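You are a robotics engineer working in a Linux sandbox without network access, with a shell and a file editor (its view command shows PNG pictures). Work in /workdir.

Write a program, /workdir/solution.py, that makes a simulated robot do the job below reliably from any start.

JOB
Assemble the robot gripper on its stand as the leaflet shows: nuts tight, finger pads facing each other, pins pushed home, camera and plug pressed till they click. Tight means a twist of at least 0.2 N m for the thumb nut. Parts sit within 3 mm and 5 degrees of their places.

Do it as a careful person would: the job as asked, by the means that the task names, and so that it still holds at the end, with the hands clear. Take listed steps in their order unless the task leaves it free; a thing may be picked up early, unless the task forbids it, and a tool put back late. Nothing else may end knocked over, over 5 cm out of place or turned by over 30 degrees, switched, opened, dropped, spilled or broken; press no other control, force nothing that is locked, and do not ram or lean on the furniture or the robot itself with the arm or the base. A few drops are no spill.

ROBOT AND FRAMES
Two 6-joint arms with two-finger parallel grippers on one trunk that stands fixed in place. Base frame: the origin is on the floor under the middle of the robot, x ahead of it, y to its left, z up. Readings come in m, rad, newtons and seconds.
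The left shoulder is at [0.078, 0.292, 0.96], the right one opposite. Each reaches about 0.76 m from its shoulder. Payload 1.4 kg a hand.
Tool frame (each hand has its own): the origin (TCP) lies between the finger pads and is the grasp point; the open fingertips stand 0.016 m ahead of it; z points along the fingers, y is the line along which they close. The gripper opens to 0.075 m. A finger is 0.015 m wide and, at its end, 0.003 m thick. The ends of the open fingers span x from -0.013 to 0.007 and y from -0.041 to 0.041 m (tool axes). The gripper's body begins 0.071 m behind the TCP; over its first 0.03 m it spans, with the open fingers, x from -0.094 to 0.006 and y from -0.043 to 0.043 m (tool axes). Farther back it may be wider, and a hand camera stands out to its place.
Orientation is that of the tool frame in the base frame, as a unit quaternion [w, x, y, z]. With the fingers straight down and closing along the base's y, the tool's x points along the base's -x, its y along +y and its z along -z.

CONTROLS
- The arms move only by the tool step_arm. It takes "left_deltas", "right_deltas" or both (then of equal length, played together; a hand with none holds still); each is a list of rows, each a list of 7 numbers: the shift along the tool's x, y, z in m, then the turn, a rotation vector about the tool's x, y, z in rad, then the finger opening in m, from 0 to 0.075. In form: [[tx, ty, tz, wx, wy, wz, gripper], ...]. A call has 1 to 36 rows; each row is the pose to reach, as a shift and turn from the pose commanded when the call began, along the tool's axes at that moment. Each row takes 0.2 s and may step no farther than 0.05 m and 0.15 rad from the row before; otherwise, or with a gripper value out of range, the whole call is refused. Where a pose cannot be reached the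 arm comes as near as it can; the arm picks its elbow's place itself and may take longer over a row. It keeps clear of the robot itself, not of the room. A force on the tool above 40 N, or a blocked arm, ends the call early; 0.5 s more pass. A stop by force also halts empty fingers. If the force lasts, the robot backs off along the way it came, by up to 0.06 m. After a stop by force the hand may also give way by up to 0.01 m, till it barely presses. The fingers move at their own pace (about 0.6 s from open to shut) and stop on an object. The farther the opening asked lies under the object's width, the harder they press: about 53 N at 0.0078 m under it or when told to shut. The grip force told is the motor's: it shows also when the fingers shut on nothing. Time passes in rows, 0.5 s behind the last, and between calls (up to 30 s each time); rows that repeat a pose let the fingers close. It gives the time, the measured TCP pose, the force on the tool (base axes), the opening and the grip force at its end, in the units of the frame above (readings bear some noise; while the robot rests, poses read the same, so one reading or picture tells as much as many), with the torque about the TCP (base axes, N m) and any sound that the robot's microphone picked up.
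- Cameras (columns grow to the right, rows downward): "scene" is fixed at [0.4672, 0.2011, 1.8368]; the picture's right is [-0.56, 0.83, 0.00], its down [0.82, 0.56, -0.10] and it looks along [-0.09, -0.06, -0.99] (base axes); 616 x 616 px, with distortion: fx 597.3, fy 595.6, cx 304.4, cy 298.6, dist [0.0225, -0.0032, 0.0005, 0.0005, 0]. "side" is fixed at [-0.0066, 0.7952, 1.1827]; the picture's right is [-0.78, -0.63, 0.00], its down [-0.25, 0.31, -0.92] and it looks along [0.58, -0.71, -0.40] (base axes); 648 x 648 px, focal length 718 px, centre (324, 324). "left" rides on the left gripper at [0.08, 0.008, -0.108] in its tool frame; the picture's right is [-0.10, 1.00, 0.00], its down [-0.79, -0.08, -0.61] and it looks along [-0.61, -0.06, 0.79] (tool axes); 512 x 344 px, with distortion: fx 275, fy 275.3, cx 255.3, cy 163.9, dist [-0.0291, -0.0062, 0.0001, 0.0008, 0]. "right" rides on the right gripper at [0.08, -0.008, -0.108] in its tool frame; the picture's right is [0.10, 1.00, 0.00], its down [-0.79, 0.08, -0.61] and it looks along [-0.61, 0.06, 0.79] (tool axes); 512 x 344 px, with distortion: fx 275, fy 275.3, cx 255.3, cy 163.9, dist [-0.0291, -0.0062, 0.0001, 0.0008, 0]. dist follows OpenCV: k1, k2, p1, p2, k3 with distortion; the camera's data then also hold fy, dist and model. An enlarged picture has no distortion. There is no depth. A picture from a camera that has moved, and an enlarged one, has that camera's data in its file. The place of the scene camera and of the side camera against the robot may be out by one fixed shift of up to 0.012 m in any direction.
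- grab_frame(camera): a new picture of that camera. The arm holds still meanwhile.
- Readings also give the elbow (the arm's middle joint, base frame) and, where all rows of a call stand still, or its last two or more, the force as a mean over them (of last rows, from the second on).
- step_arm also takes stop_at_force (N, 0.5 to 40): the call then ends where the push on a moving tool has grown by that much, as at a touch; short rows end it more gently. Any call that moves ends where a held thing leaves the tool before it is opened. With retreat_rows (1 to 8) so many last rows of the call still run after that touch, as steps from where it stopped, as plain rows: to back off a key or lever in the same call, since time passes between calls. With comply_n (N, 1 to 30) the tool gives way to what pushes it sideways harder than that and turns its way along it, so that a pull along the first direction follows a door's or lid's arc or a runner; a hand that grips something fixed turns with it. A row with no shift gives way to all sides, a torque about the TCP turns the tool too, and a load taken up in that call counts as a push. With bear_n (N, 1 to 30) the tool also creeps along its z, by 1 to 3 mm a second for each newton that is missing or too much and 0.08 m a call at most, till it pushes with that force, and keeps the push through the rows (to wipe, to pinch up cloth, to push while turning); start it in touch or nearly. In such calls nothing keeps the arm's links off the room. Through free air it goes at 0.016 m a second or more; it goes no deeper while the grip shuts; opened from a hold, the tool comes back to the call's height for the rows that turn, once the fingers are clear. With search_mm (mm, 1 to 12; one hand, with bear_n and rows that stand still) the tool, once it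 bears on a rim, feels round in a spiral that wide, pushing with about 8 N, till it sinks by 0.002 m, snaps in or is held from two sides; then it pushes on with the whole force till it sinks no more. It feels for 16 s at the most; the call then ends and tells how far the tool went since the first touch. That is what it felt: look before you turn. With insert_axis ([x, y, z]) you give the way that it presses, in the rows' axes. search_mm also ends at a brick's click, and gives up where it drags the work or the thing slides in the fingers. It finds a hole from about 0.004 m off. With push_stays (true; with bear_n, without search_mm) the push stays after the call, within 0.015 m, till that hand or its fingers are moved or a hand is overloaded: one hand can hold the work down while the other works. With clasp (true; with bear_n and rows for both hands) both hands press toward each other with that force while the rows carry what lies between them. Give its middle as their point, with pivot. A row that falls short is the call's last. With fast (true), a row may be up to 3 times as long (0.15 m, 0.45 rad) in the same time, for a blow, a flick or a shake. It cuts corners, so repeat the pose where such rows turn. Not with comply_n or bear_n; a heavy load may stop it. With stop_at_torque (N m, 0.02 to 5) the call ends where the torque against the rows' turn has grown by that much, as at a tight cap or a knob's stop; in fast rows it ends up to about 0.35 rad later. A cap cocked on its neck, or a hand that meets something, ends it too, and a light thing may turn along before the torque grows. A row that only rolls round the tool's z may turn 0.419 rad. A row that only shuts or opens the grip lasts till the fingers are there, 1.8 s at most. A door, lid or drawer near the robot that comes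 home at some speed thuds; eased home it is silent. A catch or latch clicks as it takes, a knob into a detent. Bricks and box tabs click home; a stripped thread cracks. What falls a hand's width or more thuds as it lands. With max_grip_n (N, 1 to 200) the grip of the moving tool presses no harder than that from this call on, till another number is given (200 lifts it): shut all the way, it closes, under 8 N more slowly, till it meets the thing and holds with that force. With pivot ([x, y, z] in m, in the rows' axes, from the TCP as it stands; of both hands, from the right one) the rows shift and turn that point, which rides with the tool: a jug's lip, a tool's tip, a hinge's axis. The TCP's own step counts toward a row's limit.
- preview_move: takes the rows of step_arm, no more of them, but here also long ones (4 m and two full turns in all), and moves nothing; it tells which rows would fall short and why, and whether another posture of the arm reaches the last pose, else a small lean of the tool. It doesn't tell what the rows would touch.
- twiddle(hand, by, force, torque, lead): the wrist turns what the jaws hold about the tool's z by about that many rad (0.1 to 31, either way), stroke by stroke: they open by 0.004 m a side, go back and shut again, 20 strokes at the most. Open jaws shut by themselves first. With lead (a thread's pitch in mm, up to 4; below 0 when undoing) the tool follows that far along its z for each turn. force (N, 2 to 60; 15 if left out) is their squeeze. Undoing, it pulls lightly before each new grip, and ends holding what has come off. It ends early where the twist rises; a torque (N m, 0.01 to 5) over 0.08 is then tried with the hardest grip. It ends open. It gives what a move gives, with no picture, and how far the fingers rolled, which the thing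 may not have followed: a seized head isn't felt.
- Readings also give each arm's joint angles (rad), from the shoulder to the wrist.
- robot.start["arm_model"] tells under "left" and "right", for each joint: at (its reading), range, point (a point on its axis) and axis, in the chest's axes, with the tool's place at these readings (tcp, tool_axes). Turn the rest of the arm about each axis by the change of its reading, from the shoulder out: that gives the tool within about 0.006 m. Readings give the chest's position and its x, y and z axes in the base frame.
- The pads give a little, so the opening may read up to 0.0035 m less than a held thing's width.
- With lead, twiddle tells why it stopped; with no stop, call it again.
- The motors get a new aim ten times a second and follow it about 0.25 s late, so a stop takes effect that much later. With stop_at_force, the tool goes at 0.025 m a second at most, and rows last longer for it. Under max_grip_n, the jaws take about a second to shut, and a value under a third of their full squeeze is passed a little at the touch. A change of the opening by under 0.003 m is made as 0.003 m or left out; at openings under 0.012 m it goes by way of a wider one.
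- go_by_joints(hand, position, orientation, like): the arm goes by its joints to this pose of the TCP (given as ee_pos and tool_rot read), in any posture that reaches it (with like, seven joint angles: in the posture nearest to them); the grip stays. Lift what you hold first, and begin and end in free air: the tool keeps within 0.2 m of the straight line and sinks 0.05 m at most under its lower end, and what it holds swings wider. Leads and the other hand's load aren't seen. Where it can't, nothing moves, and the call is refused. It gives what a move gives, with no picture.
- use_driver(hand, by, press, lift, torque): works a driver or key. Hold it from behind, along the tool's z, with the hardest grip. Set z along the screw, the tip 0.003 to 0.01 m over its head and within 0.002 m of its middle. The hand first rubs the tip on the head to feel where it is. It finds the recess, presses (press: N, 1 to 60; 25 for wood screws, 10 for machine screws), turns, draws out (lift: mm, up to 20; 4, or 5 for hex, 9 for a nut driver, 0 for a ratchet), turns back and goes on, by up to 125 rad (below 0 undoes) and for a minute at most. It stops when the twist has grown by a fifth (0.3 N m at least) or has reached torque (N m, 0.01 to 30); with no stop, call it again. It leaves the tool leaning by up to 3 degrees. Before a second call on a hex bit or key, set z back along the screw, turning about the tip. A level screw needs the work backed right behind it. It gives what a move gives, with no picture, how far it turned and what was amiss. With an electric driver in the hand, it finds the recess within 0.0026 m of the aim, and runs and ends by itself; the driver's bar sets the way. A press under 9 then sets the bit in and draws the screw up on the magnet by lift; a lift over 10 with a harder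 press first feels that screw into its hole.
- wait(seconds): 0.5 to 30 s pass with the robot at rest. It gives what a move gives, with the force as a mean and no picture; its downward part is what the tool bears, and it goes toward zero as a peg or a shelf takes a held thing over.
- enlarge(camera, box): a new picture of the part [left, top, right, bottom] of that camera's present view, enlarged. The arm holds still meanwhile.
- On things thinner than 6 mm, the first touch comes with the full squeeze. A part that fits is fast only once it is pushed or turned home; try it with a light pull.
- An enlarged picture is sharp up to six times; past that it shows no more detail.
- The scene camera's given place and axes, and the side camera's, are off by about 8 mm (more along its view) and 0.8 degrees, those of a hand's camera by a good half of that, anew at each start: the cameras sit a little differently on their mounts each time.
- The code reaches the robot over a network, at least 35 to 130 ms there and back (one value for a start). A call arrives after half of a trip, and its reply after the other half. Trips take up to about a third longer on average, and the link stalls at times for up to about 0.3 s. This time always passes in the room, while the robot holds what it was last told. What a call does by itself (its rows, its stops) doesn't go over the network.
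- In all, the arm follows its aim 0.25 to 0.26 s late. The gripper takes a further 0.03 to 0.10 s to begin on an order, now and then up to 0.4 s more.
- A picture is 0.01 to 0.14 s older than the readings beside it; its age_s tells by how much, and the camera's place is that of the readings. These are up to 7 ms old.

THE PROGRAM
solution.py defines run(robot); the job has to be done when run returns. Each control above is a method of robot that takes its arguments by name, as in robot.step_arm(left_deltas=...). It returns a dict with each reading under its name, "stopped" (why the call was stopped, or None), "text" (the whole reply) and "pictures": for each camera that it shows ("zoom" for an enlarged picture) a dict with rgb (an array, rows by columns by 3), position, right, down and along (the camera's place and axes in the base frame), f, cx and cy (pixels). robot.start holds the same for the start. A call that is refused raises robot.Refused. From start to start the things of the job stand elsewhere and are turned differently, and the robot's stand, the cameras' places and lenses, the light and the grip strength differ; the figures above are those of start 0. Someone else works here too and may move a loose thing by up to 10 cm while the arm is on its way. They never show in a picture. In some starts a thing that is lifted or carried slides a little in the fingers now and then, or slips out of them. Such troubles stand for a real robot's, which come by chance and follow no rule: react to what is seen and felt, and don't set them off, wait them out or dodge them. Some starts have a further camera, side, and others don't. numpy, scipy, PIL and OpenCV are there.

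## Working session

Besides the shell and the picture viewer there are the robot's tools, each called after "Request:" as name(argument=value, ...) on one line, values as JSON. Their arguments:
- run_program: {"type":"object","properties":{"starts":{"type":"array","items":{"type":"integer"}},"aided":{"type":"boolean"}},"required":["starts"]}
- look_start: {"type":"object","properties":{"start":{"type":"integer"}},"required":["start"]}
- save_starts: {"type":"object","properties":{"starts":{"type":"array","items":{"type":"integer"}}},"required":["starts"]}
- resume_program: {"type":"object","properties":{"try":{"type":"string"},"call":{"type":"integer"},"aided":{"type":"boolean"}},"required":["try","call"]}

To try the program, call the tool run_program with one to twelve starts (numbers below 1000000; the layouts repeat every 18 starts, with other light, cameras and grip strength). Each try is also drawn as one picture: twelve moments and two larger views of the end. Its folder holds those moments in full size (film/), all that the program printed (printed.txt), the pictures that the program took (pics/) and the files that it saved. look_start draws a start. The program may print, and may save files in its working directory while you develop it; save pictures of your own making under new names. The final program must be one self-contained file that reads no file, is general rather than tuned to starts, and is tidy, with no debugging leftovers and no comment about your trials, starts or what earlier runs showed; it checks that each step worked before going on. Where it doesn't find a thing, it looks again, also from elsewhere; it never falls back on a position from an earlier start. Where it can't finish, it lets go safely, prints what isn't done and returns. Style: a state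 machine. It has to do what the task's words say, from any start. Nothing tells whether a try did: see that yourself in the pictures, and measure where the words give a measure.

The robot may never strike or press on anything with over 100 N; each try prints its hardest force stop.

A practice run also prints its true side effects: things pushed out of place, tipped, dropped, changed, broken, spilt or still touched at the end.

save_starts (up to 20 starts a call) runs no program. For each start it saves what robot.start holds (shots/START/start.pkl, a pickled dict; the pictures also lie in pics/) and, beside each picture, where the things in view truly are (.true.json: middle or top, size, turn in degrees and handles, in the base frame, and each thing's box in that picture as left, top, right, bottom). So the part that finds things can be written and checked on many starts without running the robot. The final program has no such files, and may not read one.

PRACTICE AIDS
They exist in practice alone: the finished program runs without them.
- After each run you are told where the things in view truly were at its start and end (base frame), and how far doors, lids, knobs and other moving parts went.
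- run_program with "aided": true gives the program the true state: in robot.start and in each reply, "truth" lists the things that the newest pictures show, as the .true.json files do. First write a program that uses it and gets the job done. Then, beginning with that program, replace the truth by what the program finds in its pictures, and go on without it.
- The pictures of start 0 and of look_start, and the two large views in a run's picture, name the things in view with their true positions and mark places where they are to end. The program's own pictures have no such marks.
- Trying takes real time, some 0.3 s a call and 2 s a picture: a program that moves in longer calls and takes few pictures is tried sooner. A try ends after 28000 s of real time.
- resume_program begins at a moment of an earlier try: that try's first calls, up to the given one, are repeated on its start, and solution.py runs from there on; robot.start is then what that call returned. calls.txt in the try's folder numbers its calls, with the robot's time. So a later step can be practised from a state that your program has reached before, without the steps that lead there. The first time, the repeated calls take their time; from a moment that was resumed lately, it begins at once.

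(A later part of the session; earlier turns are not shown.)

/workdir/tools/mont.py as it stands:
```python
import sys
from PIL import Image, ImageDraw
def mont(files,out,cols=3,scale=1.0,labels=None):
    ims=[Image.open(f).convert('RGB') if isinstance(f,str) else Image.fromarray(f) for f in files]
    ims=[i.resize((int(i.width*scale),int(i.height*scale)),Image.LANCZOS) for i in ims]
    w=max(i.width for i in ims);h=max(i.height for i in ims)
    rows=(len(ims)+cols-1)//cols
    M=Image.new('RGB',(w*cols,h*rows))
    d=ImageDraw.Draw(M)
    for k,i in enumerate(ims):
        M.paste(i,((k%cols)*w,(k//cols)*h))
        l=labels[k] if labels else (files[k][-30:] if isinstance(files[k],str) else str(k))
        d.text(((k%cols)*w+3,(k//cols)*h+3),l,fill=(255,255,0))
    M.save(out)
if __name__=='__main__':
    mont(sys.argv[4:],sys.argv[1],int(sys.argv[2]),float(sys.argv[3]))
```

```bash
cd /workdir; cat src/c_model.py src/d_pic.py
```

```text
# ---------------------------------------------------------------- shapes

COLOURS = ["table", "blue", "red", "yellow", "brass", "orange", "white", "black", "metal"]
TABLE, BLUE, RED, YELLOW, BRASS, ORANGE, WHITE, BLACK, METAL = range(9)
OUTLINE, CREASE, MARK = range(3)


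class Shape:
    """A thing made of rounded boxes. Sizes are given in mm and kept in m.

    An edge sample is a row of `rows`: core point, tangent, the normals of the two faces that meet there, the
    radius that rounds it, its kind, its colour and its solid. A mark is a line drawn on one face; its second
    normal points away from the darker side.
    """

    def __init__(self, step=1.0):
        self.step = step
        self.rows = np.zeros((0, 16))
        self.faces = np.zeros((0, 7))
        self.solids = []
        self.cloud = np.zeros((0, 3))

    def _edges(self, T, core, tangent, n1, n2, radius, kind, colour):
        core = np.atleast_2d(core)
        R = T[:3, :3].T
        parts = [apply(T, core * MM)] + [np.broadcast_to(v, core.shape) @ R for v in (tangent, n1, n2)]
        rest = np.tile([radius * MM, kind, colour, len(self.solids) - 1], (len(core), 1))
        self.rows = np.vstack([self.rows, np.hstack(parts + [rest])])

    def _ring(self, a, b, corner):
        """Points and outward normals round a rectangle of half sizes a and b with round corners."""
        points, normals = [], []
        for k in range(4):
            n = rot(EZ * k * math.pi / 2) @ EX
            t = np.cross(EZ, n)
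            out, half = (a, b - corner) if k % 2 == 0 else (b, a - corner)
            count = int(2 * half / self.step + 0.13)
            for s in (np.arange(count) + 0.5) / max(count, 1) * 2 - 1:
                points.append(n * out + t * half * s)
                normals.append(n)
            count = max(int(corner * math.pi / 2 / self.step), 3) if corner > 1.9 else 0
            for s in (np.arange(count) + 0.5) / max(count, 1) * math.pi / 2:
                m = n * math.cos(s) + t * math.sin(s)
                points.append(n * (out - corner) + t * half + m * corner)
                normals.append(m)
        return np.array(points), np.array(normals)

    def box(self, size, at, colour, corner=0.0, fillet=0.0, R=None, ends=(1, 1), creases=True, sides=True):
        """A box with its middle at `at`. `corner` rounds it about its z, `fillet` rounds its two ends."""
        a, b, c = np.array(size, float) / 2
        T = pose(np.array(at, float) * MM, R)
        corner = max(corner, fillet)
        turns = np.arange(16 if corner > 1.9 else 4) * (math.pi / 8 if corner > 1.9 else math.pi / 2)
        N = np.vstack([np.stack([np.cos(turns), np.sin(turns), 0 * turns], 1), EZ, -EZ])
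        far = np.abs(N) @ [a - corner, b - corner, c] + corner * (N[:, 2] == 0)
        N = N @ T[:3, :3].T
        self.solids.append((N, far * MM + N @ T[:3, 3], T[:3, 3], math.sqrt(a * a + b * b + c * c) * MM))
        kind = CREASE if creases else OUTLINE
        P, n = self._ring(a, b, corner)
        for sign, shown in zip((-1, 1), ends):
            if shown:
                self._edges(T, P - n * fillet + EZ * sign * (c - fillet), np.cross(EZ, n), EZ * sign, n,
                            fillet, kind, colour)
        count = max(int(2 * (c - fillet) / self.step + 0.13), 1)
        z = ((np.arange(count) + 0.5) / count * 2 - 1) * (c - fillet)
        for sx, sy in ((1, 1), (1, -1), (-1, 1), (-1, -1)) if sides else ():
            core = np.stack([0 * z + sx * (a - corner), 0 * z + sy * (b - corner), z], 1)
            self._edges(T, core, EZ, EX * sx, EY * sy, corner, kind if corner < 1.9 else OUTLINE, colour)
        faces = [np.hstack([P + EZ * h, n]) for h in z[len(z) // 6::max(len(z) // 3, 1)]]
        for sign in (-1, 1):
            faces += [np.hstack([P * s + EZ * sign * c, 0 * P + EZ * sign])[::2] for s in (0.85, 0.6)]
        faces = np.vstack(faces)[::2]
        faces = np.hstack([apply(T, faces[:, :3] * MM), faces[:, 3:] @ T[:3, :3].T, 0 * faces[:, :1] + colour])
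        self.faces = np.vstack([self.faces, faces])
        rim = np.vstack([P[::max(int(4 / self.step), 1)], P[::max(int(4 / self.step), 1)] * 0.5])
        levels = np.linspace(-c, c, int(2 * c / 8) + 2)
        self.cloud = np.vstack([self.cloud] + [apply(T, (rim + EZ * h) * MM) for h in levels])
        return self

    def rod(self, width, low, high, colour, at=(0, 0), fillet=0.0, **more):
        return self.box((width, width, high - low), (*at, (low + high) / 2), colour, width / 2, fillet, **more)

    def mark(self, size, at, colour, corner=0.0, R=None, dark_inside=True):
        """The rim of a hole or a patch on a face of the last solid; the face looks along the mark's z."""
        P, n = self._ring(size[0] / 2, size[1] / 2, corner)
        self._edges(pose(np.array(at, float) * MM, R), P, np.cross(EZ, n), EZ, n if dark_inside else -n, 0, MARK, colour)
        return self

    def patch(self, size, at, colour, R):
        """A light patch on a face of the last solid."""
        T = pose(np.array(at, float) * MM, R)
        spots = np.stack(np.meshgrid(np.linspace(-0.45, 0.45, 12), np.linspace(-0.4, 0.4, 6), [0]), -1).reshape(-1, 3)
        under = (np.abs(apply(inv(T), self.faces[:, :3])) < np.array([*size, 2]) * MM / 2).all(1)
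        faces = np.hstack([apply(T, spots * [*size, 0] * MM), 0 * spots + R[:, 2], 0 * spots[:, :1] + colour])
        self.faces = np.vstack([self.faces[~under], faces])
        return self.mark(size, at, colour, R=R, dark_inside=False)

    def line(self, a, b, facing, outward):
        """A straight dark outline from a to b that shows from the side `facing`."""
        a, b = np.array(a, float), np.array(b, float)
        count = max(int(np.linalg.norm(b - a) / self.step), 2)
        core = a + (b - a) * np.linspace(0.12, 0.88, count)[:, None]
        self._edges(pose(), core, unit(b - a), unit(facing), unit(outward), 0, MARK, BLACK)
        return self

    def hole(self, width, at, colour, **more):
        return self.mark((width, width), at, colour, width / 2, **more)


def hidden(points, eye, solids, own=None, margin=-0.25 * MM):
    """Which points lie behind one of the convex solids (normals, offsets, middle, radius) as seen from `eye`."""
    out = np.zeros(len(points), bool)
    ray = eye - points
    length = np.linalg.norm(ray, axis=1) + 1e-9
    for k, (N, far, middle, radius) in enumerate(solids):
        to = middle - points
        miss = (to * to).sum(1) - ((to * ray).sum(1) / length) ** 2
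        near = np.flatnonzero((miss < (radius + abs(margin)) ** 2) & ~out & (True if own is None else own != k))
        if len(near):
            gap, rate = far + margin - points[near] @ N.T, ray[near] @ N.T
            s = gap / np.where(np.abs(rate) < 1e-12, 1e-12, rate)
            enter = np.where(rate < 0, s, 0).max(1)
            leave = np.where(rate >= 0, s, 1).min(1)
            out[near] = enter < leave
    return out


def moved(solids, T):
    R, p = T[:3, :3], T[:3, 3]
    return [(N @ R.T, far + N @ R.T @ p, R @ middle + p, radius) for N, far, middle, radius in solids]


def visible_edges(shape, eye, blockers=()):
    """The edge samples that show from `eye`, all in the shape's frame: point, tangent, outward way, kind, colour."""
    rows = shape.rows
    core, tangent, n1, n2 = rows[:, 0:3], rows[:, 3:6], rows[:, 6:9], rows[:, 9:12]
    radius, kind = rows[:, 12:13], rows[:, 13]
    view = eye - core
    view /= np.linalg.norm(view, axis=1, keepdims=True)
    f1, f2 = (n1 * view).sum(1), (n2 * view).sum(1)
    mark = kind == MARK
    outline = ~mark & (f1 * f2 <= 0)
    keep = outline | (mark & (f1 > 0.25)) | ((kind == CREASE) & (f1 > 0.2) & (f2 > 0.2))
    across = np.cross(tangent, view)
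    size = np.linalg.norm(across, axis=1, keepdims=True)
    keep &= size[:, 0] > 0.2
    across *= np.sign((across * np.where(mark[:, None], n2, n1 + n2)).sum(1, keepdims=True)) / (size + 1e-9)
    points = core + radius * np.where(outline[:, None], across, (n1 + n2) * math.sqrt(0.5))
    keep = np.flatnonzero(keep)
    keep = keep[~hidden(points[keep] + 0.3 * MM * across[keep] * outline[keep, None], eye,
                        shape.solids, rows[keep, 15].astype(int), -0.1 * MM)]
    keep = keep[~hidden(points[keep], eye, blockers, None, 0.0)]
    return points[keep], tangent[keep], across[keep], np.where(outline, OUTLINE, kind)[keep].astype(int), \
        rows[keep, 14].astype(int), keep


# ---------------------------------------------------------------- pictures

BORDER = 30


def ramp(x, low, high):
    return np.clip((x - low) / (high - low), 0, 1)


def tints(rgb):
    """How green, how warm and how light each colour value is."""
    logs = np.log(rgb + 6)
    return logs[..., 1] - (logs[..., 0] + logs[..., 2]) / 2, logs[..., 0] - logs[..., 2], rgb.mean(-1)


def colour_shares(rgb, table):
    """How much each colour value looks like each of COLOURS, given the tints of the bench top."""
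    green, warm, light = tints(rgb)
    fade = light / (light + 6)
    green, warm = green - (table[0] - 0.1) * fade, warm - (table[1] + 0.06) * fade
    hue = green / warm.clip(0.1)
    top = ramp(green, 0.035, 0.06) * ramp(green, 0.4, 0.25) * ramp(light, 12, 25)
    top = top * ramp(warm - green, 0.04, -0.04) * ramp(warm, -0.45, -0.3)
    gold = ramp(warm, 0.12, 0.35) * ramp(hue, 0.12, 0.22)
    red = ramp(warm, 0.25, 0.5) * ramp(hue, -0.12, -0.28)
    orange = ramp(warm, 0.45, 0.75) * ramp(hue, 0.24, 0.14) * ramp(hue, -0.26, -0.14)
    plain = (1 - top) * ramp(np.abs(warm), 0.5, 0.3)
    return np.stack([top, ramp(-warm, 0.35, 0.6), red, gold, np.maximum(gold, 0.6 * ramp(light, 215, 240)), orange,
                     plain * ramp(light / table[2], 0.4, 0.8), plain * ramp(light / table[2], 1.05, 0.7),
                     np.maximum(plain, 0.5 * top)])


class Picture:
    """A picture without distortion. Pixel (0, 0) is the middle of the first pixel."""

    def __init__(self, shot):
        rgb = np.ascontiguousarray(shot["rgb"])
        self.f, self.centre = float(shot["f"]), np.array([shot["cx"], shot["cy"]], float) - 0.5
        self.size = np.array(rgb.shape[1::-1])
        if any(shot.get("dist", ())):
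            given = np.array([[self.f, 0, self.centre[0]], [0, shot["fy"], self.centre[1]], [0, 0, 1]])
            wanted = np.array([[self.f, 0, self.centre[0]], [0, self.f, self.centre[1]], [0, 0, 1]])
            maps = cv2.initUndistortRectifyMap(given, np.array(shot["dist"], float), None, wanted,
                                               tuple(int(n) for n in self.size), cv2.CV_32FC1)
            rgb = cv2.remap(rgb, *maps, cv2.INTER_CUBIC, borderMode=cv2.BORDER_REPLICATE)
        U, _, V = np.linalg.svd(np.array([shot["right"], shot["down"], shot["along"]]).T)
        self.told = pose(shot["position"], U @ V)
        self.raw = rgb
        self.rgb = cv2.GaussianBlur(rgb.astype(np.float32), (0, 0), 0.6)
        self.table = [0.11, -0.03, 155.0]
        self._maps = {}

    def read_table(self, spots):
        """Take the bench top's tints from pixels of which most show it; tells whether there were enough."""
        spots = spots[self.inside(spots, 2)]
        if len(spots) < 60:
            return False
        green, warm, light = tints(self.sample(spots[:, None], cv2.blur(self.rgb, (5, 5)))[:, 0])
        likely = (light > 50) & (green > 0.02) & (green < 0.3) & (np.abs(warm) < 0.45)
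        if likely.sum() < max(50, 0.3 * len(spots)):
            return False
        likely &= green > np.percentile(green[likely], 70) - 0.04
        self.table = [float(np.median(tint[likely])) for tint in (green, warm, light)]
        return True

    def pixels(self, X):
        """Where points given in the camera's frame show."""
        return X[..., :2] / np.maximum(X[..., 2:], 1e-3) * self.f + self.centre

    def ray(self, uv):
        uv = (np.asarray(uv, float) - self.centre) / self.f
        return np.concatenate([uv, np.ones_like(uv[..., :1])], -1)

    def inside(self, uv, margin=0):
        return ((uv >= margin) & (uv <= self.size - 1 - margin)).all(-1)

    def sample(self, uv, image=None):
        flat = uv.reshape(len(uv), -1, 2).astype(np.float32)
        image = self.rgb if image is None else image
        out = cv2.remap(image, flat, None, cv2.INTER_LINEAR, borderMode=cv2.BORDER_REPLICATE)
        return out.reshape(uv.shape[:-1] + image.shape[2:])

    def maps(self, shrink):
        """At 1 / shrink of the size, with a border: a map for each colour, then for edges in six directions."""
        if shrink not in self._maps:
            small = cv2.resize(self.rgb, None, fx=1 / shrink, fy=1 / shrink, interpolation=cv2.INTER_AREA)
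            logs = np.log(small + 15)
            light = logs.mean(2, keepdims=True)
            both = np.concatenate([light, 1.5 * (logs - light)], 2)
            gx, gy = cv2.Sobel(both, cv2.CV_32F, 1, 0) / 4, cv2.Sobel(both, cv2.CV_32F, 0, 1) / 4
            xx, xy, yy = (gx * gx).sum(2), (gx * gy).sum(2), (gy * gy).sum(2)
            strength = (xx + yy) / (xx + yy + 0.15 ** 2) / (xx + yy + 1e-9)
            edges = [cv2.GaussianBlur(strength * ((xx - yy) * math.cos(2 * a) + 2 * xy * math.sin(2 * a)), (0, 0), 0.7)
                     for a in np.arange(6) * math.pi / 6]
            maps = np.concatenate([colour_shares(small, self.table), edges]).astype(np.float32)
            self._maps[shrink] = np.pad(maps, ((0, 0), (BORDER, BORDER), (BORDER, BORDER)))
        return self._maps[shrink]


class Sight:
    """One shape as one picture should show it, for its pose M in the camera's frame."""

    def __init__(self, picture, shape, M, blockers=(), spacing=3.0):
        self.picture, self.shape = picture, shape
        self.eye = inv(M)[:3, 3]
        self.blockers = moved(blockers, inv(M))
        X, tangent, across, kind, colour, row = visible_edges(shape, self.eye, self.blockers)
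        C = apply(M, X)
        uv = picture.pixels(C)
        self.scale = picture.f / max(np.median(C[:, 2]) if len(C) else M[2, 3], 0.02)
        skip = max(int(spacing / (shape.step * MM * self.scale)), 1)
        keep = (C[:, 2] > 0.02) & picture.inside(uv, 3) & (row % skip == 0)
        self.X, self.kind, self.colour, self.row = X[keep], kind[keep], colour[keep], row[keep]
        self.tangent, self.across = tangent[keep], across[keep]
        self.length = skip * shape.step * MM
        self.found = None

    def project(self, M):
        """Pixels of the edge samples, and the edges' outward normals in the picture."""
        C = apply(M, self.X)
        uv = self.picture.pixels(C)
        along = self.picture.pixels(C + 1e-4 * self.tangent @ M[:3, :3].T) - uv
        out = self.picture.pixels(C + 1e-4 * self.across @ M[:3, :3].T) - uv
        n = along[:, ::-1] * [1, -1]
        n *= np.sign((n * out).sum(1, keepdims=True)) / (np.linalg.norm(n, axis=1, keepdims=True) + 1e-12)
        return uv, n

    def paint(self, M):
        """Pixels on the faces that show, and the colours that they should have."""
        faces = self.shape.faces
        view = self.eye - faces[:, :3]
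        faces = faces[(faces[:, 3:6] * view).sum(1) > 0.2 * np.linalg.norm(view, axis=1)]
        faces = faces[::max(len(faces) // 150, 1)]
        faces = faces[~hidden(faces[:, :3] + faces[:, 3:6] * 0.4 * MM, self.eye, self.shape.solids + self.blockers)]
        spots = self.picture.pixels(apply(M, faces[:, :3]))
        shown = self.picture.inside(spots)
        return spots[shown], faces[shown, 6].astype(int)

    def likeness(self, M):
        """How well the colours fit, each colour that shows counting about alike."""
        spots, tint = self.paint(M)
        if not len(spots):
            return 0.0
        share = colour_shares(self.picture.sample(spots[:, None])[:, 0], self.picture.table)[tint, np.arange(len(tint))]
        weight = 1 / np.sqrt(np.bincount(tint)[tint] + 4) * np.where(tint == METAL, 0.5, 1)
        return float(share @ weight / weight.sum())

    def motion(self, M):
        """For each sample: how its two pixel numbers change with a small shift and turn of the shape."""
        C = apply(M, self.X)
        rows = np.concatenate([np.broadcast_to(np.eye(2), (len(C), 2, 2)), -C[:, :2, None] / C[:, 2:, None]], 2)
        push = rows * self.picture.f / C[:, 2:, None] @ M[:3, :3]
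        return np.concatenate([push, np.cross(self.X[:, None], push)], 2)

    def probes(self, M, shrink):
        """Places, map numbers and weights whose weighted sum of map values tells how well the shape fits."""
        uv, n = self.project(M)
        way = np.round(np.arctan2(n[:, 1], n[:, 0]) / (math.pi / 6)).astype(int) % 6
        spots, tint = self.paint(M)
        rim = (self.kind == OUTLINE) & (self.colour != METAL)
        weight = np.where(self.kind == CREASE, 0.5, 1.0)
        return (np.vstack([uv, spots, uv[rim] + n[rim] * 2.0 * shrink]),
                np.concatenate([way + len(COLOURS), tint, self.colour[rim]]),
                np.concatenate([1.5 * weight / max(weight.sum(), 1), np.full(len(spots), 0.6 / max(len(spots), 1)),
                                np.full(rim.sum(), -0.4 / max(len(uv), 1))]))

    def look(self, M, reach):
        """Look for picture edges up to `reach` pixels to both sides of each sample."""
        uv, n = self.project(M)
        if not len(uv):
            self.found = uv, n, np.zeros((0, 1)), np.zeros((0, 1))
            return
        steps = np.arange(-int(reach) - 4, int(reach) + 5)
        line = uv[:, None] + steps[:, None] * n[:, None]
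        side = n[:, None, ::-1] * [1, -1]
        profile = sum(self.picture.sample(line + k * side) for k in (-1.5, 0, 1.5)) / 3
        change = profile[:, 2:] - profile[:, :-2]
        mean = cv2.blur(profile, (9, 1))[:, 1:-1] + 15
        tone = mean / np.linalg.norm(mean, axis=2, keepdims=True)
        lighter = (change * tone).sum(2)
        tinted = (change * change).sum(2) - lighter ** 2
        power = np.sqrt(lighter ** 2 + 4 * tinted.clip(0)) / np.linalg.norm(mean, axis=2)
        before, here, after = power[:, 2:-4], power[:, 3:-3], power[:, 4:-2]
        offset = steps[4:-4] + 0.5 * (before - after) / np.minimum(before - 2 * here + after, -1e-6)
        merit = here ** 2 / (here ** 2 + 0.07 ** 2) * (1 + 0.5 * here.clip(0, 0.6)) / 1.3
        merit = merit * ((here > before) & (here >= after))
        share = colour_shares(profile, self.picture.table)[self.colour, np.arange(len(uv))]
        inner, outer = share[:, 2:-6], share[:, 6:-2]
        vivid = ((self.colour > TABLE) & (self.colour < WHITE))[:, None]
        plain = ((self.colour == WHITE) | (self.colour == BLACK))[:, None]
        outline, mark = (self.kind == OUTLINE)[:, None], (self.kind == MARK)[:, None]
        merit = merit * np.where(outline & vivid, (0.15 + 0.85 * inner) * (1 - 0.6 * outer), 1)
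        merit = merit * np.where(outline & plain, (0.4 + 0.6 * inner) * (1 - 0.4 * outer), 1)
        merit = merit * np.where(mark & (lighter[:, 3:-3] < 0), 0.3, 1) * self.picture.inside(line[:, 4:-4], 2)
        best = np.argsort(-merit, 1)[:, :4]
        self.found = uv, n, np.take_along_axis(offset, best, 1).clip(-99, 99), np.take_along_axis(merit, best, 1)

    def misses(self, M, width):
        """For each sample: how far the likeliest picture edge lies from it (pixels), and its weight."""
        uv, n, offset, merit = self.found
        miss = offset - ((self.picture.pixels(apply(M, self.X)) - uv) * n).sum(1, keepdims=True)
        weight = merit / (1 + (miss / width) ** 2) ** 2
        pick = weight.argmax(1)[:, None]
        return np.take_along_axis(miss, pick, 1)[:, 0], np.take_along_axis(weight, pick, 1)[:, 0]

    def support(self, M, width):
        """The share of the edges that the picture bears out."""
        weight = np.where(self.kind == CREASE, 0.3, 1.0)
        return float(self.misses(M, width)[1] @ weight / max(weight.sum(), 1)) if len(weight) else 0.0

    def equations(self, M, width):
        """Normal equations for a small shift and turn of the shape in its own frame."""
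        if len(self.X) < 4:
            return np.zeros((6, 6)), np.zeros(6)
        miss, weight = self.misses(M, width)
        J = (self.found[1][:, :, None] * self.motion(M)).sum(1)
        noise = (0.15 * MM * self.scale) ** 2 + 0.3 ** 2 + (0.25 * width) ** 2
        weight = weight * np.where(self.kind == CREASE, 0.3, 1.0) / noise * min(self.length / (6 * MM), 1)
        return (J * weight[:, None]).T @ J, J.T @ (weight * miss)


def nudge(T, d):
    """The pose T shifted and turned by the six numbers d in its own frame."""
    return T @ pose(d[:3], rot(d[3:6]))


def adjoint(T):
    """Carries a small motion given in the frame T over to T's parent frame."""
    R, (x, y, z) = T[:3, :3], T[:3, 3]
    A = np.zeros((6, 6))
    A[:3, :3] = A[3:, 3:] = R
    A[:3, 3:] = np.array([[0, -z, y], [z, 0, -x], [-y, x, 0]]) @ R
    return A


def shift_scores(picture, probes, reach, shrink):
    """The score of a set of probes for each shift of the picture within `reach` steps of `shrink` pixels."""
    maps = picture.maps(shrink)
    uv, layer, weight = probes
    at = np.round((uv + 0.5) / shrink - 0.5).astype(int) + BORDER - reach
    good = (at >= 0).all(1) & (at[:, 0] < maps.shape[2] - 2 * reach) & (at[:, 1] < maps.shape[1] - 2 * reach)
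    windows = np.lib.stride_tricks.sliding_window_view(maps, (2 * reach + 1,) * 2, (1, 2))
    return np.tensordot(weight[good].astype(np.float32), windows[layer[good], at[good, 1], at[good, 0]], 1)
```

```bash
cd /workdir; cat src/e_parts.py src/f_belief.py src/g_fit.py tools/dev.py tools/t_find.py
```

```text
# ---------------------------------------------------------------- the parts

BENCH = 0.72
FRONT = rot(EX * math.pi / 2)


class Kind:
    """One kind of part: its shape, the axes that can point up at rest, and where it can be gripped.

    `spin` tells how many turns about its z leave it looking the same (0: it is round). A grip is the closing
    axis, the width there (mm), the middle of the grip (mm) and how much less it is liked.
    """

    def __init__(self, name, shape, colour, count, spin, rests, rare_rests=(), grips=()):
        self.name, self.shape, self.colour, self.count, self.spin = name, shape, colour, count, spin
        self.rests, self.rare_rests, self.grips = list(rests), list(rare_rests), list(grips)
        low, high = shape.cloud.min(0), shape.cloud.max(0)
        self.middle, self.size = (low + high) / 2, high - low
        self.radius = np.linalg.norm(self.size) / 2

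    def resting(self, up, yaw, spot):
        """The pose on the bench with the axis `up` upward and the middle over `spot`."""
        tip = np.cross(up, EZ)
        R = rot(EZ * yaw) @ rot(unit(tip) * math.acos(up[2]) if tip.any() else EX * math.acos(up[2]))
        middle = R @ self.middle
        return pose([spot[0] - middle[0], spot[1] - middle[1], BENCH - (self.shape.cloud @ R[2]).min()], R)

    def twins(self):
        """The turns about its z that change nothing."""
        count = self.spin or 24
        return [turned(EZ * 2 * math.pi * k / count) for k in range(count)]


def stand_shape():
    shape = Shape(1.5).box((110, 80, 6), (0, 0, 3), BLACK, fillet=0.8, creases=False)
    for x, y in ((1, 1), (1, -1), (-1, 1), (-1, -1)):
        shape.hole(7.5, (46.2 * x, 31 * y, 6.2), METAL, dark_inside=False)
    shape.rod(57.5, 6, 25, BLACK, ends=(0, 1))
    shape.box((140, 43.8, 9.8), (0, 0, 36.9), METAL, fillet=0.6)
    for x in (-57, 57):
        shape.rod(5.8, 41.8, 83.7, METAL, at=(x, 0), fillet=1.2, ends=(0, 1), creases=False)
    return shape


def spacer_shape():
    shape = Shape(1.5).box((140, 44, 12), (0, 0, 6), WHITE, 6.4, 0.4)
    return shape.hole(6, (-57, 0, 11.2), WHITE).hole(6, (57, 0, 11.2), WHITE)


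def bracket_shape():
    shape = Shape(1.5).box((140, 44, 10), (0, 0, 5), BLUE, 6.4, 0.6)
    shape.hole(7.6, (-57, 0, 10), BLUE).hole(7.6, (57, 0, 10), BLUE)
    return shape.box((51.4, 54.7, 10), (0, -48.35, 5), BLUE).mark((26, 16), (0, -56, 10), BLUE)


def body_shape():
    shape = Shape(1.5).box((140, 44, 7.7), (0, 0, 3.85), BLACK, 6.2, 0.6, creases=False)
    shape.hole(7.4, (-57, 0, 7.7), BLACK).hole(7.4, (57, 0, 7.7), BLACK)
    shape.box((57.6, 44, 42), (0, 0, 25), BLACK, fillet=3.8, ends=(0, 1), creases=False)
    shape.patch((44.6, 20.7), (0, -22.1, 26.6), WHITE, FRONT)
    for x in (-17, 17):
        shape.box((20.1, 29.9, 20), (x, 0, 56), METAL, fillet=0.3).mark((10.4, 14.6), (x, 0, 66), METAL)
        shape.hole(4.8, (x, -15, 57.1), METAL, R=FRONT)
    return shape


def nut_shape():
    return Shape().rod(19.6, 0, 5, BRASS, ends=(1, 0), creases=False).rod(25.5, 5, 26, BRASS).hole(6, (0, 0, 26), BRASS)


def finger_shape():
    shape = Shape().box((10.1, 13.9, 19.8), (0, 0, 9.9), METAL, fillet=0.6, ends=(1, 0))
    shape.hole(5.8, (0, -7, 10), METAL, R=FRONT).hole(5.8, (0, 7, 10), METAL, R=FRONT.T)
    shape.box((13.8, 18.1, 48.2), (0, 0, 43.9), METAL, fillet=1.2)
    return shape.box((4, 16.7, 27), (7.9, 0, 53.5), BLUE, fillet=0.8, creases=False)


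def pin_shape():
    shape = Shape().box((15, 15, 22), (0, 0, 41), RED, fillet=2.5, creases=False)
    return shape.rod(4.9, 0, 30, METAL, fillet=0.8, ends=(1, 0), creases=False)


def camera_shape():
    shape = Shape().box((24.2, 14.6, 8), (0, 0, -4), BLACK, fillet=1.0, ends=(1, 0), creases=False)
    shape.box((52, 32, 28), (0, 0, 14), YELLOW, fillet=3.3, creases=False).hole(11, (14, 0, 28), YELLOW)
    return shape.rod(19.6, 28, 31.7, BLACK, at=(-11, 0), fillet=0.6, creases=False)


def plug_shape():
    shape = Shape().rod(9.9, 0, 9, METAL, fillet=0.8, ends=(1, 0), creases=False)
    shape.rod(15, 9, 19, METAL, fillet=0.3, creases=False)
    return shape.rod(13.8, 19, 33, ORANGE, fillet=3.4, ends=(0, 1), creases=False)


def leaflet_shape():
    slope = rot(EX * -LEAFLET_LEAN)
    return Shape(6.0).box((420, 2, 300), slope @ [0, 1, 150], WHITE, R=slope, creases=False)


LEAFLET_LEAN = 15 * DEG
STAND = Kind("stand", stand_shape(), METAL, 1, 2, [EZ])
LEAFLET = Kind("leaflet", leaflet_shape(), WHITE, 1, 1, [EZ])
SPACER = Kind("spacer plate", spacer_shape(), WHITE, 1, 2, [EZ], [EY], [(EY, 44, (0, 0, 6), 0), (EY, 44, (25, 0, 6), 0.5)])
BRACKET = Kind("camera bracket", bracket_shape(), BLUE, 1, 1, [EZ], [],
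               [(EY, 44, (40, 0, 5), 0), (EY, 44, (-40, 0, 5), 0), (EX, 52, (0, -38, 5), 0.5)])
BODY = Kind("gripper body", body_shape(), BLACK, 1, 1, [EZ], [EY, -EY],
            [(EY, 44, (0, 0, 34), 0), (EX, 58, (0, 0, 34), 0.2)])
NUT = Kind("thumb nut", nut_shape(), BRASS, 2, 0, [EZ], [-EZ, EY], [(EX, 26, (0, 0, 16), 0)])
FINGER = Kind("padded finger", finger_shape(), BLUE, 2, 1, [EZ, EY, -EY, EX], [-EZ, -EX],
              [(EY, 18, (0, 0, 56), 0), (EX, 17, (1.5, 0, 57), 0.2)])
PIN = Kind("lock pin", pin_shape(), RED, 2, 4, [EY], [-EZ], [(EX, 15, (0, 0, 43), 0)])
CAMERA = Kind("wrist camera", camera_shape(), YELLOW, 1, 1, [EY, -EY], [EZ, EX, -EX],
              [(EX, 52, (0, 0, 14), 0), (EY, 32, (0, 0, 15), 0)])
PLUG = Kind("link plug", plug_shape(), ORANGE, 1, 0, [EY], [EZ, -EZ], [(EX, 14.5, (0, 0, 22), 0)])
PARTS = [BRACKET, BODY, SPACER, CAMERA, PIN, NUT, PLUG, FINGER]


# ---------------------------------------------------------------- what is believed to be where

def spread(shift, turn):
    """A covariance from deviations in mm and degrees, one number or three each."""
    return np.diag(np.concatenate([np.ones(3) * shift * MM, np.ones(3) * turn * DEG]) ** 2)


def difference(A, B):
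    """The six numbers that nudge the pose A to B."""
    D = inv(A) @ B
    return np.concatenate([D[:3, 3], rotvec(D)])


class Frame:
    """A pose in a parent frame whose error is a part of the belief."""

    def __init__(self, belief, parent, local, covariance):
        self.belief, self.parent, self.local = belief, parent, local
        self.at = belief.add(self, covariance)

    def correct(self, d):
        self.local = nudge(self.local, d)

    def slope(self):
        return np.eye(6)

    @property
    def T(self):
        return self.parent.T @ self.local if self.parent else self.local

    def jacobian(self):
        """How this frame moves in itself with each error of the belief."""
        J = adjoint(inv(self.local)) @ self.parent.jacobian() if self.parent else np.zeros((6, len(self.belief.P)))
        J[:, self.at] += self.slope()
        return J

    def seen_from(self, other):
        """The pose in another frame (None: the room), and its Jacobian."""
        if other is None:
            return self.T, self.jacobian()
        M = inv(other.T) @ self.T
        return M, self.jacobian() - adjoint(inv(M)) @ other.jacobian()

    def doubt(self, other=None):
        J = self.seen_from(other)[1]
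        return J @ self.belief.P @ J.T

    def attach(self, parent):
        """Ride with another parent from now on."""
        self.local, J = self.seen_from(parent)
        self.parent = parent
        P = self.belief.P
        P[self.at] = J @ P
        P[:, self.at] = P @ J.T

    def reset(self, parent, local, covariance):
        self.parent, self.local = parent, local
        self.belief.P[self.at] = self.belief.P[:, self.at] = 0
        self.loosen(covariance)

    def loosen(self, covariance):
        self.belief.P[self.at, self.at] += covariance


class Joints(Frame):
    """The tool as the joints really put it: their readings err by offsets, scales, sag and backlash."""

    DEVIATION = np.concatenate([np.array([0.5, 1.8, 1.8, 3, 3, 3]) * DEG, [0.015] * 6, [0.05, 0.05, 0.05, 0.15, 0.001]])
    USUAL = np.array([0, 0.8, 1.2, 1.0, math.pi / 2, 0])

    def __init__(self, belief, parent, kinematics):
        super().__init__(belief, parent, pose(), np.diag(self.DEVIATION ** 2))
        self.kinematics = kinematics
        self.errors = np.zeros(len(self.DEVIATION))
        self.errors[-1] = 0.002
        self.q, self.lag, self._slope = None, 0.0, None

    def terms(self, q, lag):
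        _, elbow, pitch, wrist, T = self.kinematics.frames(q)
        out = unit((pitch - self.kinematics.foot) * [1, 1, 0])
        elbow, pitch, hand = (np.array([elbow, pitch, (wrist + T[:3, 3]) / 2]) - self.kinematics.foot) @ out
        A = np.zeros((6, len(self.errors)))
        A[:, :6], A[:, 6:12] = np.eye(6), np.diag(q - self.USUAL)
        A[1, 12], A[1, 13], A[2, 14], A[3, 15] = pitch - 0.4, elbow - 0.15, pitch - elbow - 0.22, hand - pitch
        A[0, 16] = -lag
        return A

    def lag_at(self, q):
        """Which side of its backlash the first joint is on after going straight to q."""
        return float(np.clip(self.lag + (q[0] - self.q[0]) / 0.003, -1, 1)) if self.q is not None else 0.0

    def read(self, q):
        self.lag, self.q = self.lag_at(q), q
        self.correct(0)

    def correct(self, d):
        self.errors = self.errors + d
        self.local = self.kinematics.frames(self.q + self.terms(self.q, self.lag) @ self.errors)[-1]
        self._slope = None

    def slope(self):
        if self._slope is None:
            A = self.terms(self.q, self.lag)
            q = self.q + A @ self.errors
            turns = [difference(self.local, self.kinematics.frames(q + step)[-1]) for step in 1e-5 * np.eye(6)]
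            self._slope = np.array(turns).T * 1e5 @ A
        return self._slope


class Belief:
    """One Kalman filter over the errors of the cameras, the arms and the things."""

    def __init__(self):
        self.P = np.zeros((0, 0))
        self.frames = []

    def add(self, frame, covariance):
        at = slice(len(self.P), len(self.P) + len(covariance))
        self.P = np.pad(self.P, (0, len(covariance)))
        self.P[at, at] = covariance
        self.frames.append(frame)
        return at

    def learn(self, frame, viewer, M, H, g):
        """Take in a fit of `frame` as seen from `viewer`: the normal equations H, g at the pose M."""
        total = np.zeros(len(self.P))
        for _ in range(3):
            now, J = frame.seen_from(viewer)
            gain = self.P @ J.T @ np.linalg.inv(np.eye(6) + H @ J @ self.P @ J.T)
            step = gain @ (g - H @ (difference(M, now) - J @ total)) - total
            total += step
            for other in self.frames:
                other.correct(step[other.at])
            if np.abs(step).max() < 0.002:
                break
        self.P -= gain @ H @ J @ self.P
        self.P = (self.P + self.P.T) / 2


# ---------------------------------------------------------------- fitting a shape to a picture

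def coarseness(radius, reach=0):
    """How far to shrink a picture to look for a thing of this radius within this reach (pixels)."""
    need = max(radius / 20, reach / BORDER)
    return next((shrink for shrink in (1, 2, 3, 4, 6, 8, 12) if shrink >= need), 16)


def slide(picture, shape, M, S, blockers, shrink):
    """The best score that sliding the shape over the picture finds, given the covariance S of M, and its pose."""
    sight = Sight(picture, shape, M, blockers, 1.5 * shrink)
    if len(sight.X) < 8:
        return 0.0, M
    A = sight.motion(M).mean(0)
    C = A @ S @ A.T + np.eye(2) * shrink ** 2 / 4
    reach = int(min(3 * math.sqrt(np.linalg.eigvalsh(C)[1]) / shrink + 1, BORDER))
    shifts = np.stack(np.meshgrid(*[np.arange(-reach, reach + 1) * shrink] * 2), -1)
    scores = shift_scores(picture, sight.probes(M, shrink), reach, shrink)
    scores = scores - 0.025 * (shifts @ np.linalg.inv(C) * shifts).sum(-1)
    best = np.unravel_index(scores.argmax(), scores.shape)
    return float(scores[best]), nudge(M, S @ A.T @ np.linalg.solve(C, shifts[best]))


class Fit:
    """A shape fitted to a picture, from its expected pose M in the camera's frame and the covariance S of that.

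    `support` is the share of its edges that were found, `likeness` tells how well its colours fit, `shown` is the
    length of the edges that should show (m) and `surprise` the squared distance from M in deviations.
    """

    def __init__(self, picture, shape, M, S, blockers=(), begin=None):
        self.picture, self.M = picture, M if begin is None else begin
        self.support = self.likeness = self.surprise = self.score = 0.0
        self.H, self.g = np.zeros((6, 6)), np.zeros(6)
        S = S + spread(0.02, 0.02)
        sight = self.sight = Sight(picture, shape, self.M, blockers)
        self.shown = len(sight.X) * sight.length
        if len(sight.X) < 10:
            self.shown = 0.0
            return
        radius = np.linalg.norm(np.ptp(sight.X, axis=0)) / 2
        finest = max(1.2, 0.3 * MM * sight.scale)
        width = 2.0 * coarseness(radius * sight.scale)
        if begin is None:
            B = sight.motion(M)
            wobble = math.sqrt(((B @ S) * B).sum() / len(B))
            if wobble > 2 * finest:
                self.M = self._rough(shape, S, blockers, B, coarseness(radius * sight.scale, 2 * wobble))
            width = min(width, 1.5 * wobble)
        prior = np.linalg.inv(S)
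        while True:
            width = max(width, finest)
            sight = self.sight = Sight(picture, shape, self.M, blockers)
            sight.look(self.M, 2.5 * width)
            for _ in range(3):
                H, g = sight.equations(self.M, width)
                self.M = nudge(self.M, np.linalg.solve(H + prior, g - prior @ difference(M, self.M)))
            if width == finest:
                break
            width /= 2
        H, g = sight.equations(self.M, width)
        self.H, self.g = self._tempered(H, g, radius)
        self.support, self.likeness = sight.support(self.M, 1.3 * width), sight.likeness(self.M)
        self.shown = len(sight.X) * sight.length
        self.surprise = float(difference(M, self.M) @ np.linalg.solve(S + self.bias, difference(M, self.M)))
        self.score = self.support + 0.5 * self.likeness

    def _rough(self, shape, S, blockers, B, shrink):
        """Slide the shape over the picture, for several values of its most doubtful other motion."""
        A = B.mean(0)
        rest = S - S @ A.T @ np.linalg.solve(A @ S @ A.T + np.eye(2), A @ S)
        sizes, ways = np.linalg.eig(rest @ np.einsum("nij,nik->jk", B, B) / len(B))
        way, size = ways[:, sizes.real.argmax()].real, math.sqrt(max(sizes.real.max(), 1e-9))
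        way = way * size / math.sqrt(((B @ way) ** 2).sum() / len(B))
        count = min(int(size / shrink + 0.3), 5)
        tries = []
        for k in np.linspace(-2, 2, 2 * count + 1) if count else [0]:
            score, M = slide(self.picture, shape, nudge(self.M, k * way), S, blockers, shrink)
            tries.append((score - 0.025 * k * k, M))
        return max(tries, key=lambda entry: entry[0])[1]

    def _tempered(self, H, g, radius):
        """Edges are never seen quite where they are, however many samples agree."""
        blur = 0.06 * MM + 0.15 / self.sight.scale
        middle = self.sight.X.mean(0)
        view = middle - self.sight.eye
        bias = np.zeros((6, 6))
        bias[:3, :3] = np.eye(3) * blur ** 2 + np.outer(view, view) * ((blur / radius) ** 2 + 0.001 ** 2)
        bias[3:, 3:] = np.eye(3) * ((1.5 * blur / radius) ** 2 + 0.001 ** 2)
        A = adjoint(pose(middle))
        self.bias = A @ bias @ A.T
        soften = np.linalg.inv(np.eye(6) + H @ self.bias)
        return soften @ H, soften @ g


def at_rest(kind, T, shift, turn, rise=0.2, tilt=0.3):
    """The covariance of a pose T that is doubtful along the bench (mm, degrees) and far less so out of it."""
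    A = adjoint(inv(T) @ pose(apply(T, kind.middle)))
    return A @ spread([shift, shift, rise], [tilt, tilt, turn]) @ A.T


def hunt(picture, camera, kind, spot, reach, rests, blockers):
    """The best fit of a resting thing of this kind within about `reach` mm of a spot; `camera` is the camera's pose."""
    shrink = coarseness(kind.radius * picture.f / np.linalg.norm(camera[:3, 3] - [*spot[:2], BENCH]) * 1.2)
    tries = []
    for up in rests:
        upright = abs(up[2]) == 1
        count = 1 if upright and kind.spin == 0 else 30 // (kind.spin if upright else 1)
        for yaw in np.arange(count) * 12 * DEG:
            T = kind.resting(up, yaw, spot)
            score, M = slide(picture, kind.shape, inv(camera) @ T, at_rest(kind, T, reach / 2, 0.1), blockers, shrink)
            tries.append((score, up, camera @ M))
    tries.sort(key=lambda entry: -entry[0])
    fits, tried = [], []
    for score, up, T in tries:
        if len(fits) < 4 and score > 0.7 * tries[0][0] > 0 and all(angle(inv(T) @ other) > 20 * DEG for other in tried):
            tried.append(T)
            turn = T[:3, :3] @ kind.resting(up, 0, spot)[:3, :3].T
            T = kind.resting(up, heading(turn[:, 0]), apply(T, kind.middle))
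            fits.append(Fit(picture, kind.shape, inv(camera) @ T, at_rest(kind, T, 6, 12), blockers, inv(camera) @ T))
    return max(fits, key=lambda fit: fit.score, default=None)


def likely_spots(picture, camera, kind, allowed, count):
    """Spots on the bench where something of this kind's size and colour stands out; `allowed` filters them."""
    scale = picture.f / max((camera[2, 3] - BENCH) / max(-camera[2, 2], 0.5), 0.05)
    size = np.sort(kind.size)[1] * scale * (0.3 if kind.radius > 0.05 else 0.25)
    maps = picture.maps(1)[:, BORDER:-BORDER, BORDER:-BORDER]
    vivid = TABLE < kind.colour < WHITE
    mixed = (1 - maps[TABLE]) * (0.4 if vivid else 1) + maps[kind.colour] * (1 if vivid else 0.3)
    response = cv2.GaussianBlur(mixed, (0, 0), size) - cv2.GaussianBlur(mixed, (0, 0), 2.5 * size)
    response *= cv2.GaussianBlur(maps[TABLE], (0, 0), 0.025 * scale) > 0.2
    peaks = (response == cv2.dilate(response, np.ones((2 * int(2 * size) + 3,) * 2))) & (response > 0.04)
    uv = np.argwhere(peaks)[np.argsort(-response[peaks]), ::-1]
    rays = picture.ray(uv) @ camera[:3, :3].T
    rays = rays[rays[:, 2] < -0.2]
    height = apply(kind.resting(kind.rests[0], 0, (0, 0)), kind.middle)[2]
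    spots = camera[:3, 3] + rays * (height - camera[2, 3]) / rays[:, 2:]
    return [spot for spot in spots if allowed(spot)][:count]
import pickle,sys,time,json,glob
sys.path.insert(0,'/workdir/tools')
from mont import mont
for _f in sorted(glob.glob('/workdir/src/[a-y]_*.py')): exec(compile(open(_f).read(),_f,'exec'))
np.set_printoptions(precision=3,suppress=True,linewidth=200)
def draw(pic,fits,scale=1,gamma=0.7):
    im=cv2.resize((255*(pic.raw/255.)**gamma).astype(np.uint8),None,fx=scale,fy=scale,interpolation=cv2.INTER_CUBIC)
    for f in fits:
        s,M=f.sight,f.M
        if not len(s.X): continue
        uv,n=s.project(M)
        w=s.misses(M,1.5)[1] if s.found is not None else np.ones(len(uv))
        for p,ww,k in zip(uv,w,s.kind):
            q=np.round((p+0.5)*scale-0.5).astype(int)
            if 0<=q[0]<im.shape[1]-1 and 0<=q[1]<im.shape[0]-1:
                im[q[1]:q[1]+2,q[0]:q[0]+2]=((0,255,0) if k!=CREASE else (0,255,255)) if ww>0.3 else (255,0,255)
    return im
class Fake:
    """scene camera from stored tiles"""
    def __init__(s,n):
        s.start,s.z=pickle.load(open(f'/workdir/data/s{n}.pkl','rb'));s.full=s.z[0][3];s.count=0
        s.f=s.full['f']*4;s.c=np.array([s.full['cx'],s.full['cy']])*4+100;s.m=np.zeros((2664,2664,3),np.uint8)
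        for e in s.z:
            if e[1]=='tile':
                p=e[3];k=s.f/p['f'];A=np.array([[k,0,s.c[0]-.5-k*(p['cx']-.5)],[0,k,s.c[1]-.5-k*(p['cy']-.5)]])
                cv2.warpAffine(cv2.copyMakeBorder(p['rgb'],6,6,6,6,cv2.BORDER_REPLICATE),A-np.array([[0,0,6*k],[0,0,6*k]]),(2664,2664),s.t(),cv2.INTER_CUBIC)
                w=cv2.warpAffine(np.full((628,628),255,np.uint8),A-np.array([[0,0,6*k],[0,0,6*k]]),(2664,2664))
                w2=cv2.warpAffine(np.full((616,616),255,np.uint8),A,(2664,2664))
                mk=((w==255)&(s.m.max(2)==0))|(w2==255);s.m[mk]=s._t[mk]
    def t(s):
        s._t=np.zeros_like(s.m);return s._t
    def grab_frame(s,camera): return {'pictures':{camera:s.full}}
    def enlarge(s,camera,box):
        s.count+=1
        k=616/(box[2]-box[0])/4;c=(np.array([s.full['cx'],s.full['cy']])-box[:2])*k*4
        A=np.array([[k,0,c[0]-.5-k*(s.c[0]-.5)],[0,k,c[1]-.5-k*(s.c[1]-.5)]])
        p={kk:s.full[kk] for kk in('position','right','down','along')};p.update(f=s.f*k,cx=c[0],cy=c[1],rgb=cv2.warpAffine(s.m,A,(616,616),flags=cv2.INTER_CUBIC))
        return {'pictures':{'zoom':p}}
def truth(n):
    T=[]
    for f in glob.glob(f'/workdir/shots/{n%18}/pics/*.true.json'):
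        j=json.load(open(f));j=j if isinstance(j,list) else j.get('things',j)
        for t in j:
            if not any(t['name']==u['name'] and np.allclose(t['centre'],u['centre'],atol=.003) for u in T): T.append(t)
    return T
exec(open('tools/dev.py').read())
for n in map(int,sys.argv[1:]):
    R=Fake(n);t0=time.time();p=Picture(R.full);C=p.told
    g=np.stack(np.meshgrid(np.arange(.33,.6,.01),np.arange(-.25,.25,.01),[BENCH]),-1).reshape(-1,3)
    p.read_table(p.pixels(apply(inv(C),g)));tr=truth(n);found=[];zs=[]
    for kind in [STAND]+PARTS:
        def allowed(s): return min(np.hypot(s[0]-.06,abs(s[1])-.3),9)<0.75 and s[0]>0.1 and not any((np.abs(apply(inv(T),s)-k.middle)[:2]<k.size[:2]/2*(0.9 if k is not BRACKET else 0.7)).all() and k.radius>0.05 or np.linalg.norm((apply(T,k.middle)-s)[:2])<0.012 for k,T in found)
        out=[]
        for spot in likely_spots(p,C,kind,allowed,6+3*kind.count):
            uv=p.pixels(apply(inv(C),spot));h=int(p.f*0.13);uv=np.clip(uv,h,616-h).astype(int)
            z=Picture(R.enlarge('scene',[*(uv-h),*(uv+h)])['pictures']['zoom']);z.table=p.table
            f=hunt(z,C,kind,spot,max(kind.radius/MM*0.6,15),kind.rests,[s for k,T in found for s in moved(k.shape.solids,inv(C)@T)])
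            if f is None: continue
            T=C@f.M;m=apply(T,kind.middle);d=min([(np.linalg.norm((m-t['centre'])[:2]),t['yaw']) for t in tr if t['name']==kind.name] or [(1,0)])
            if any(np.linalg.norm(m-o[1])<0.015 and o[0].score>=f.score for o in out): continue
            out=[o for o in out if np.linalg.norm(m-o[1])>=0.015]+[(f,m,T,d)]
        out.sort(key=lambda o:-o[0].score)
        print(n,kind.name[:8],' | '.join(f'{"*" if d[0]<0.04 else ""}{f.support:.2f} {f.likeness:.2f}'+(f' y{wrap(heading(T[:3,0])-d[1]*DEG)/DEG:.0f}' if d[0]<0.04 and kind.spin else '')+(f' {m[:2]} {heading(T[:3,0])/DEG:.0f}' if kind is STAND and f.support>0.5 else '') for f,m,T,d in out[:kind.count+2]))
        found+=[(kind,o[2]) for o in out[:kind.count]];zs+=[o[0] for o in out[:kind.count]]
    print('t',time.time()-t0,R.count)
mont([draw(f.picture,[f])[int(max(c[1]-150,0)):,int(max(c[0]-150,0)):][:300,:300] for f in zs for c in[f.sight.project(f.M)[0].mean(0)]],'v/a.png',4)
```

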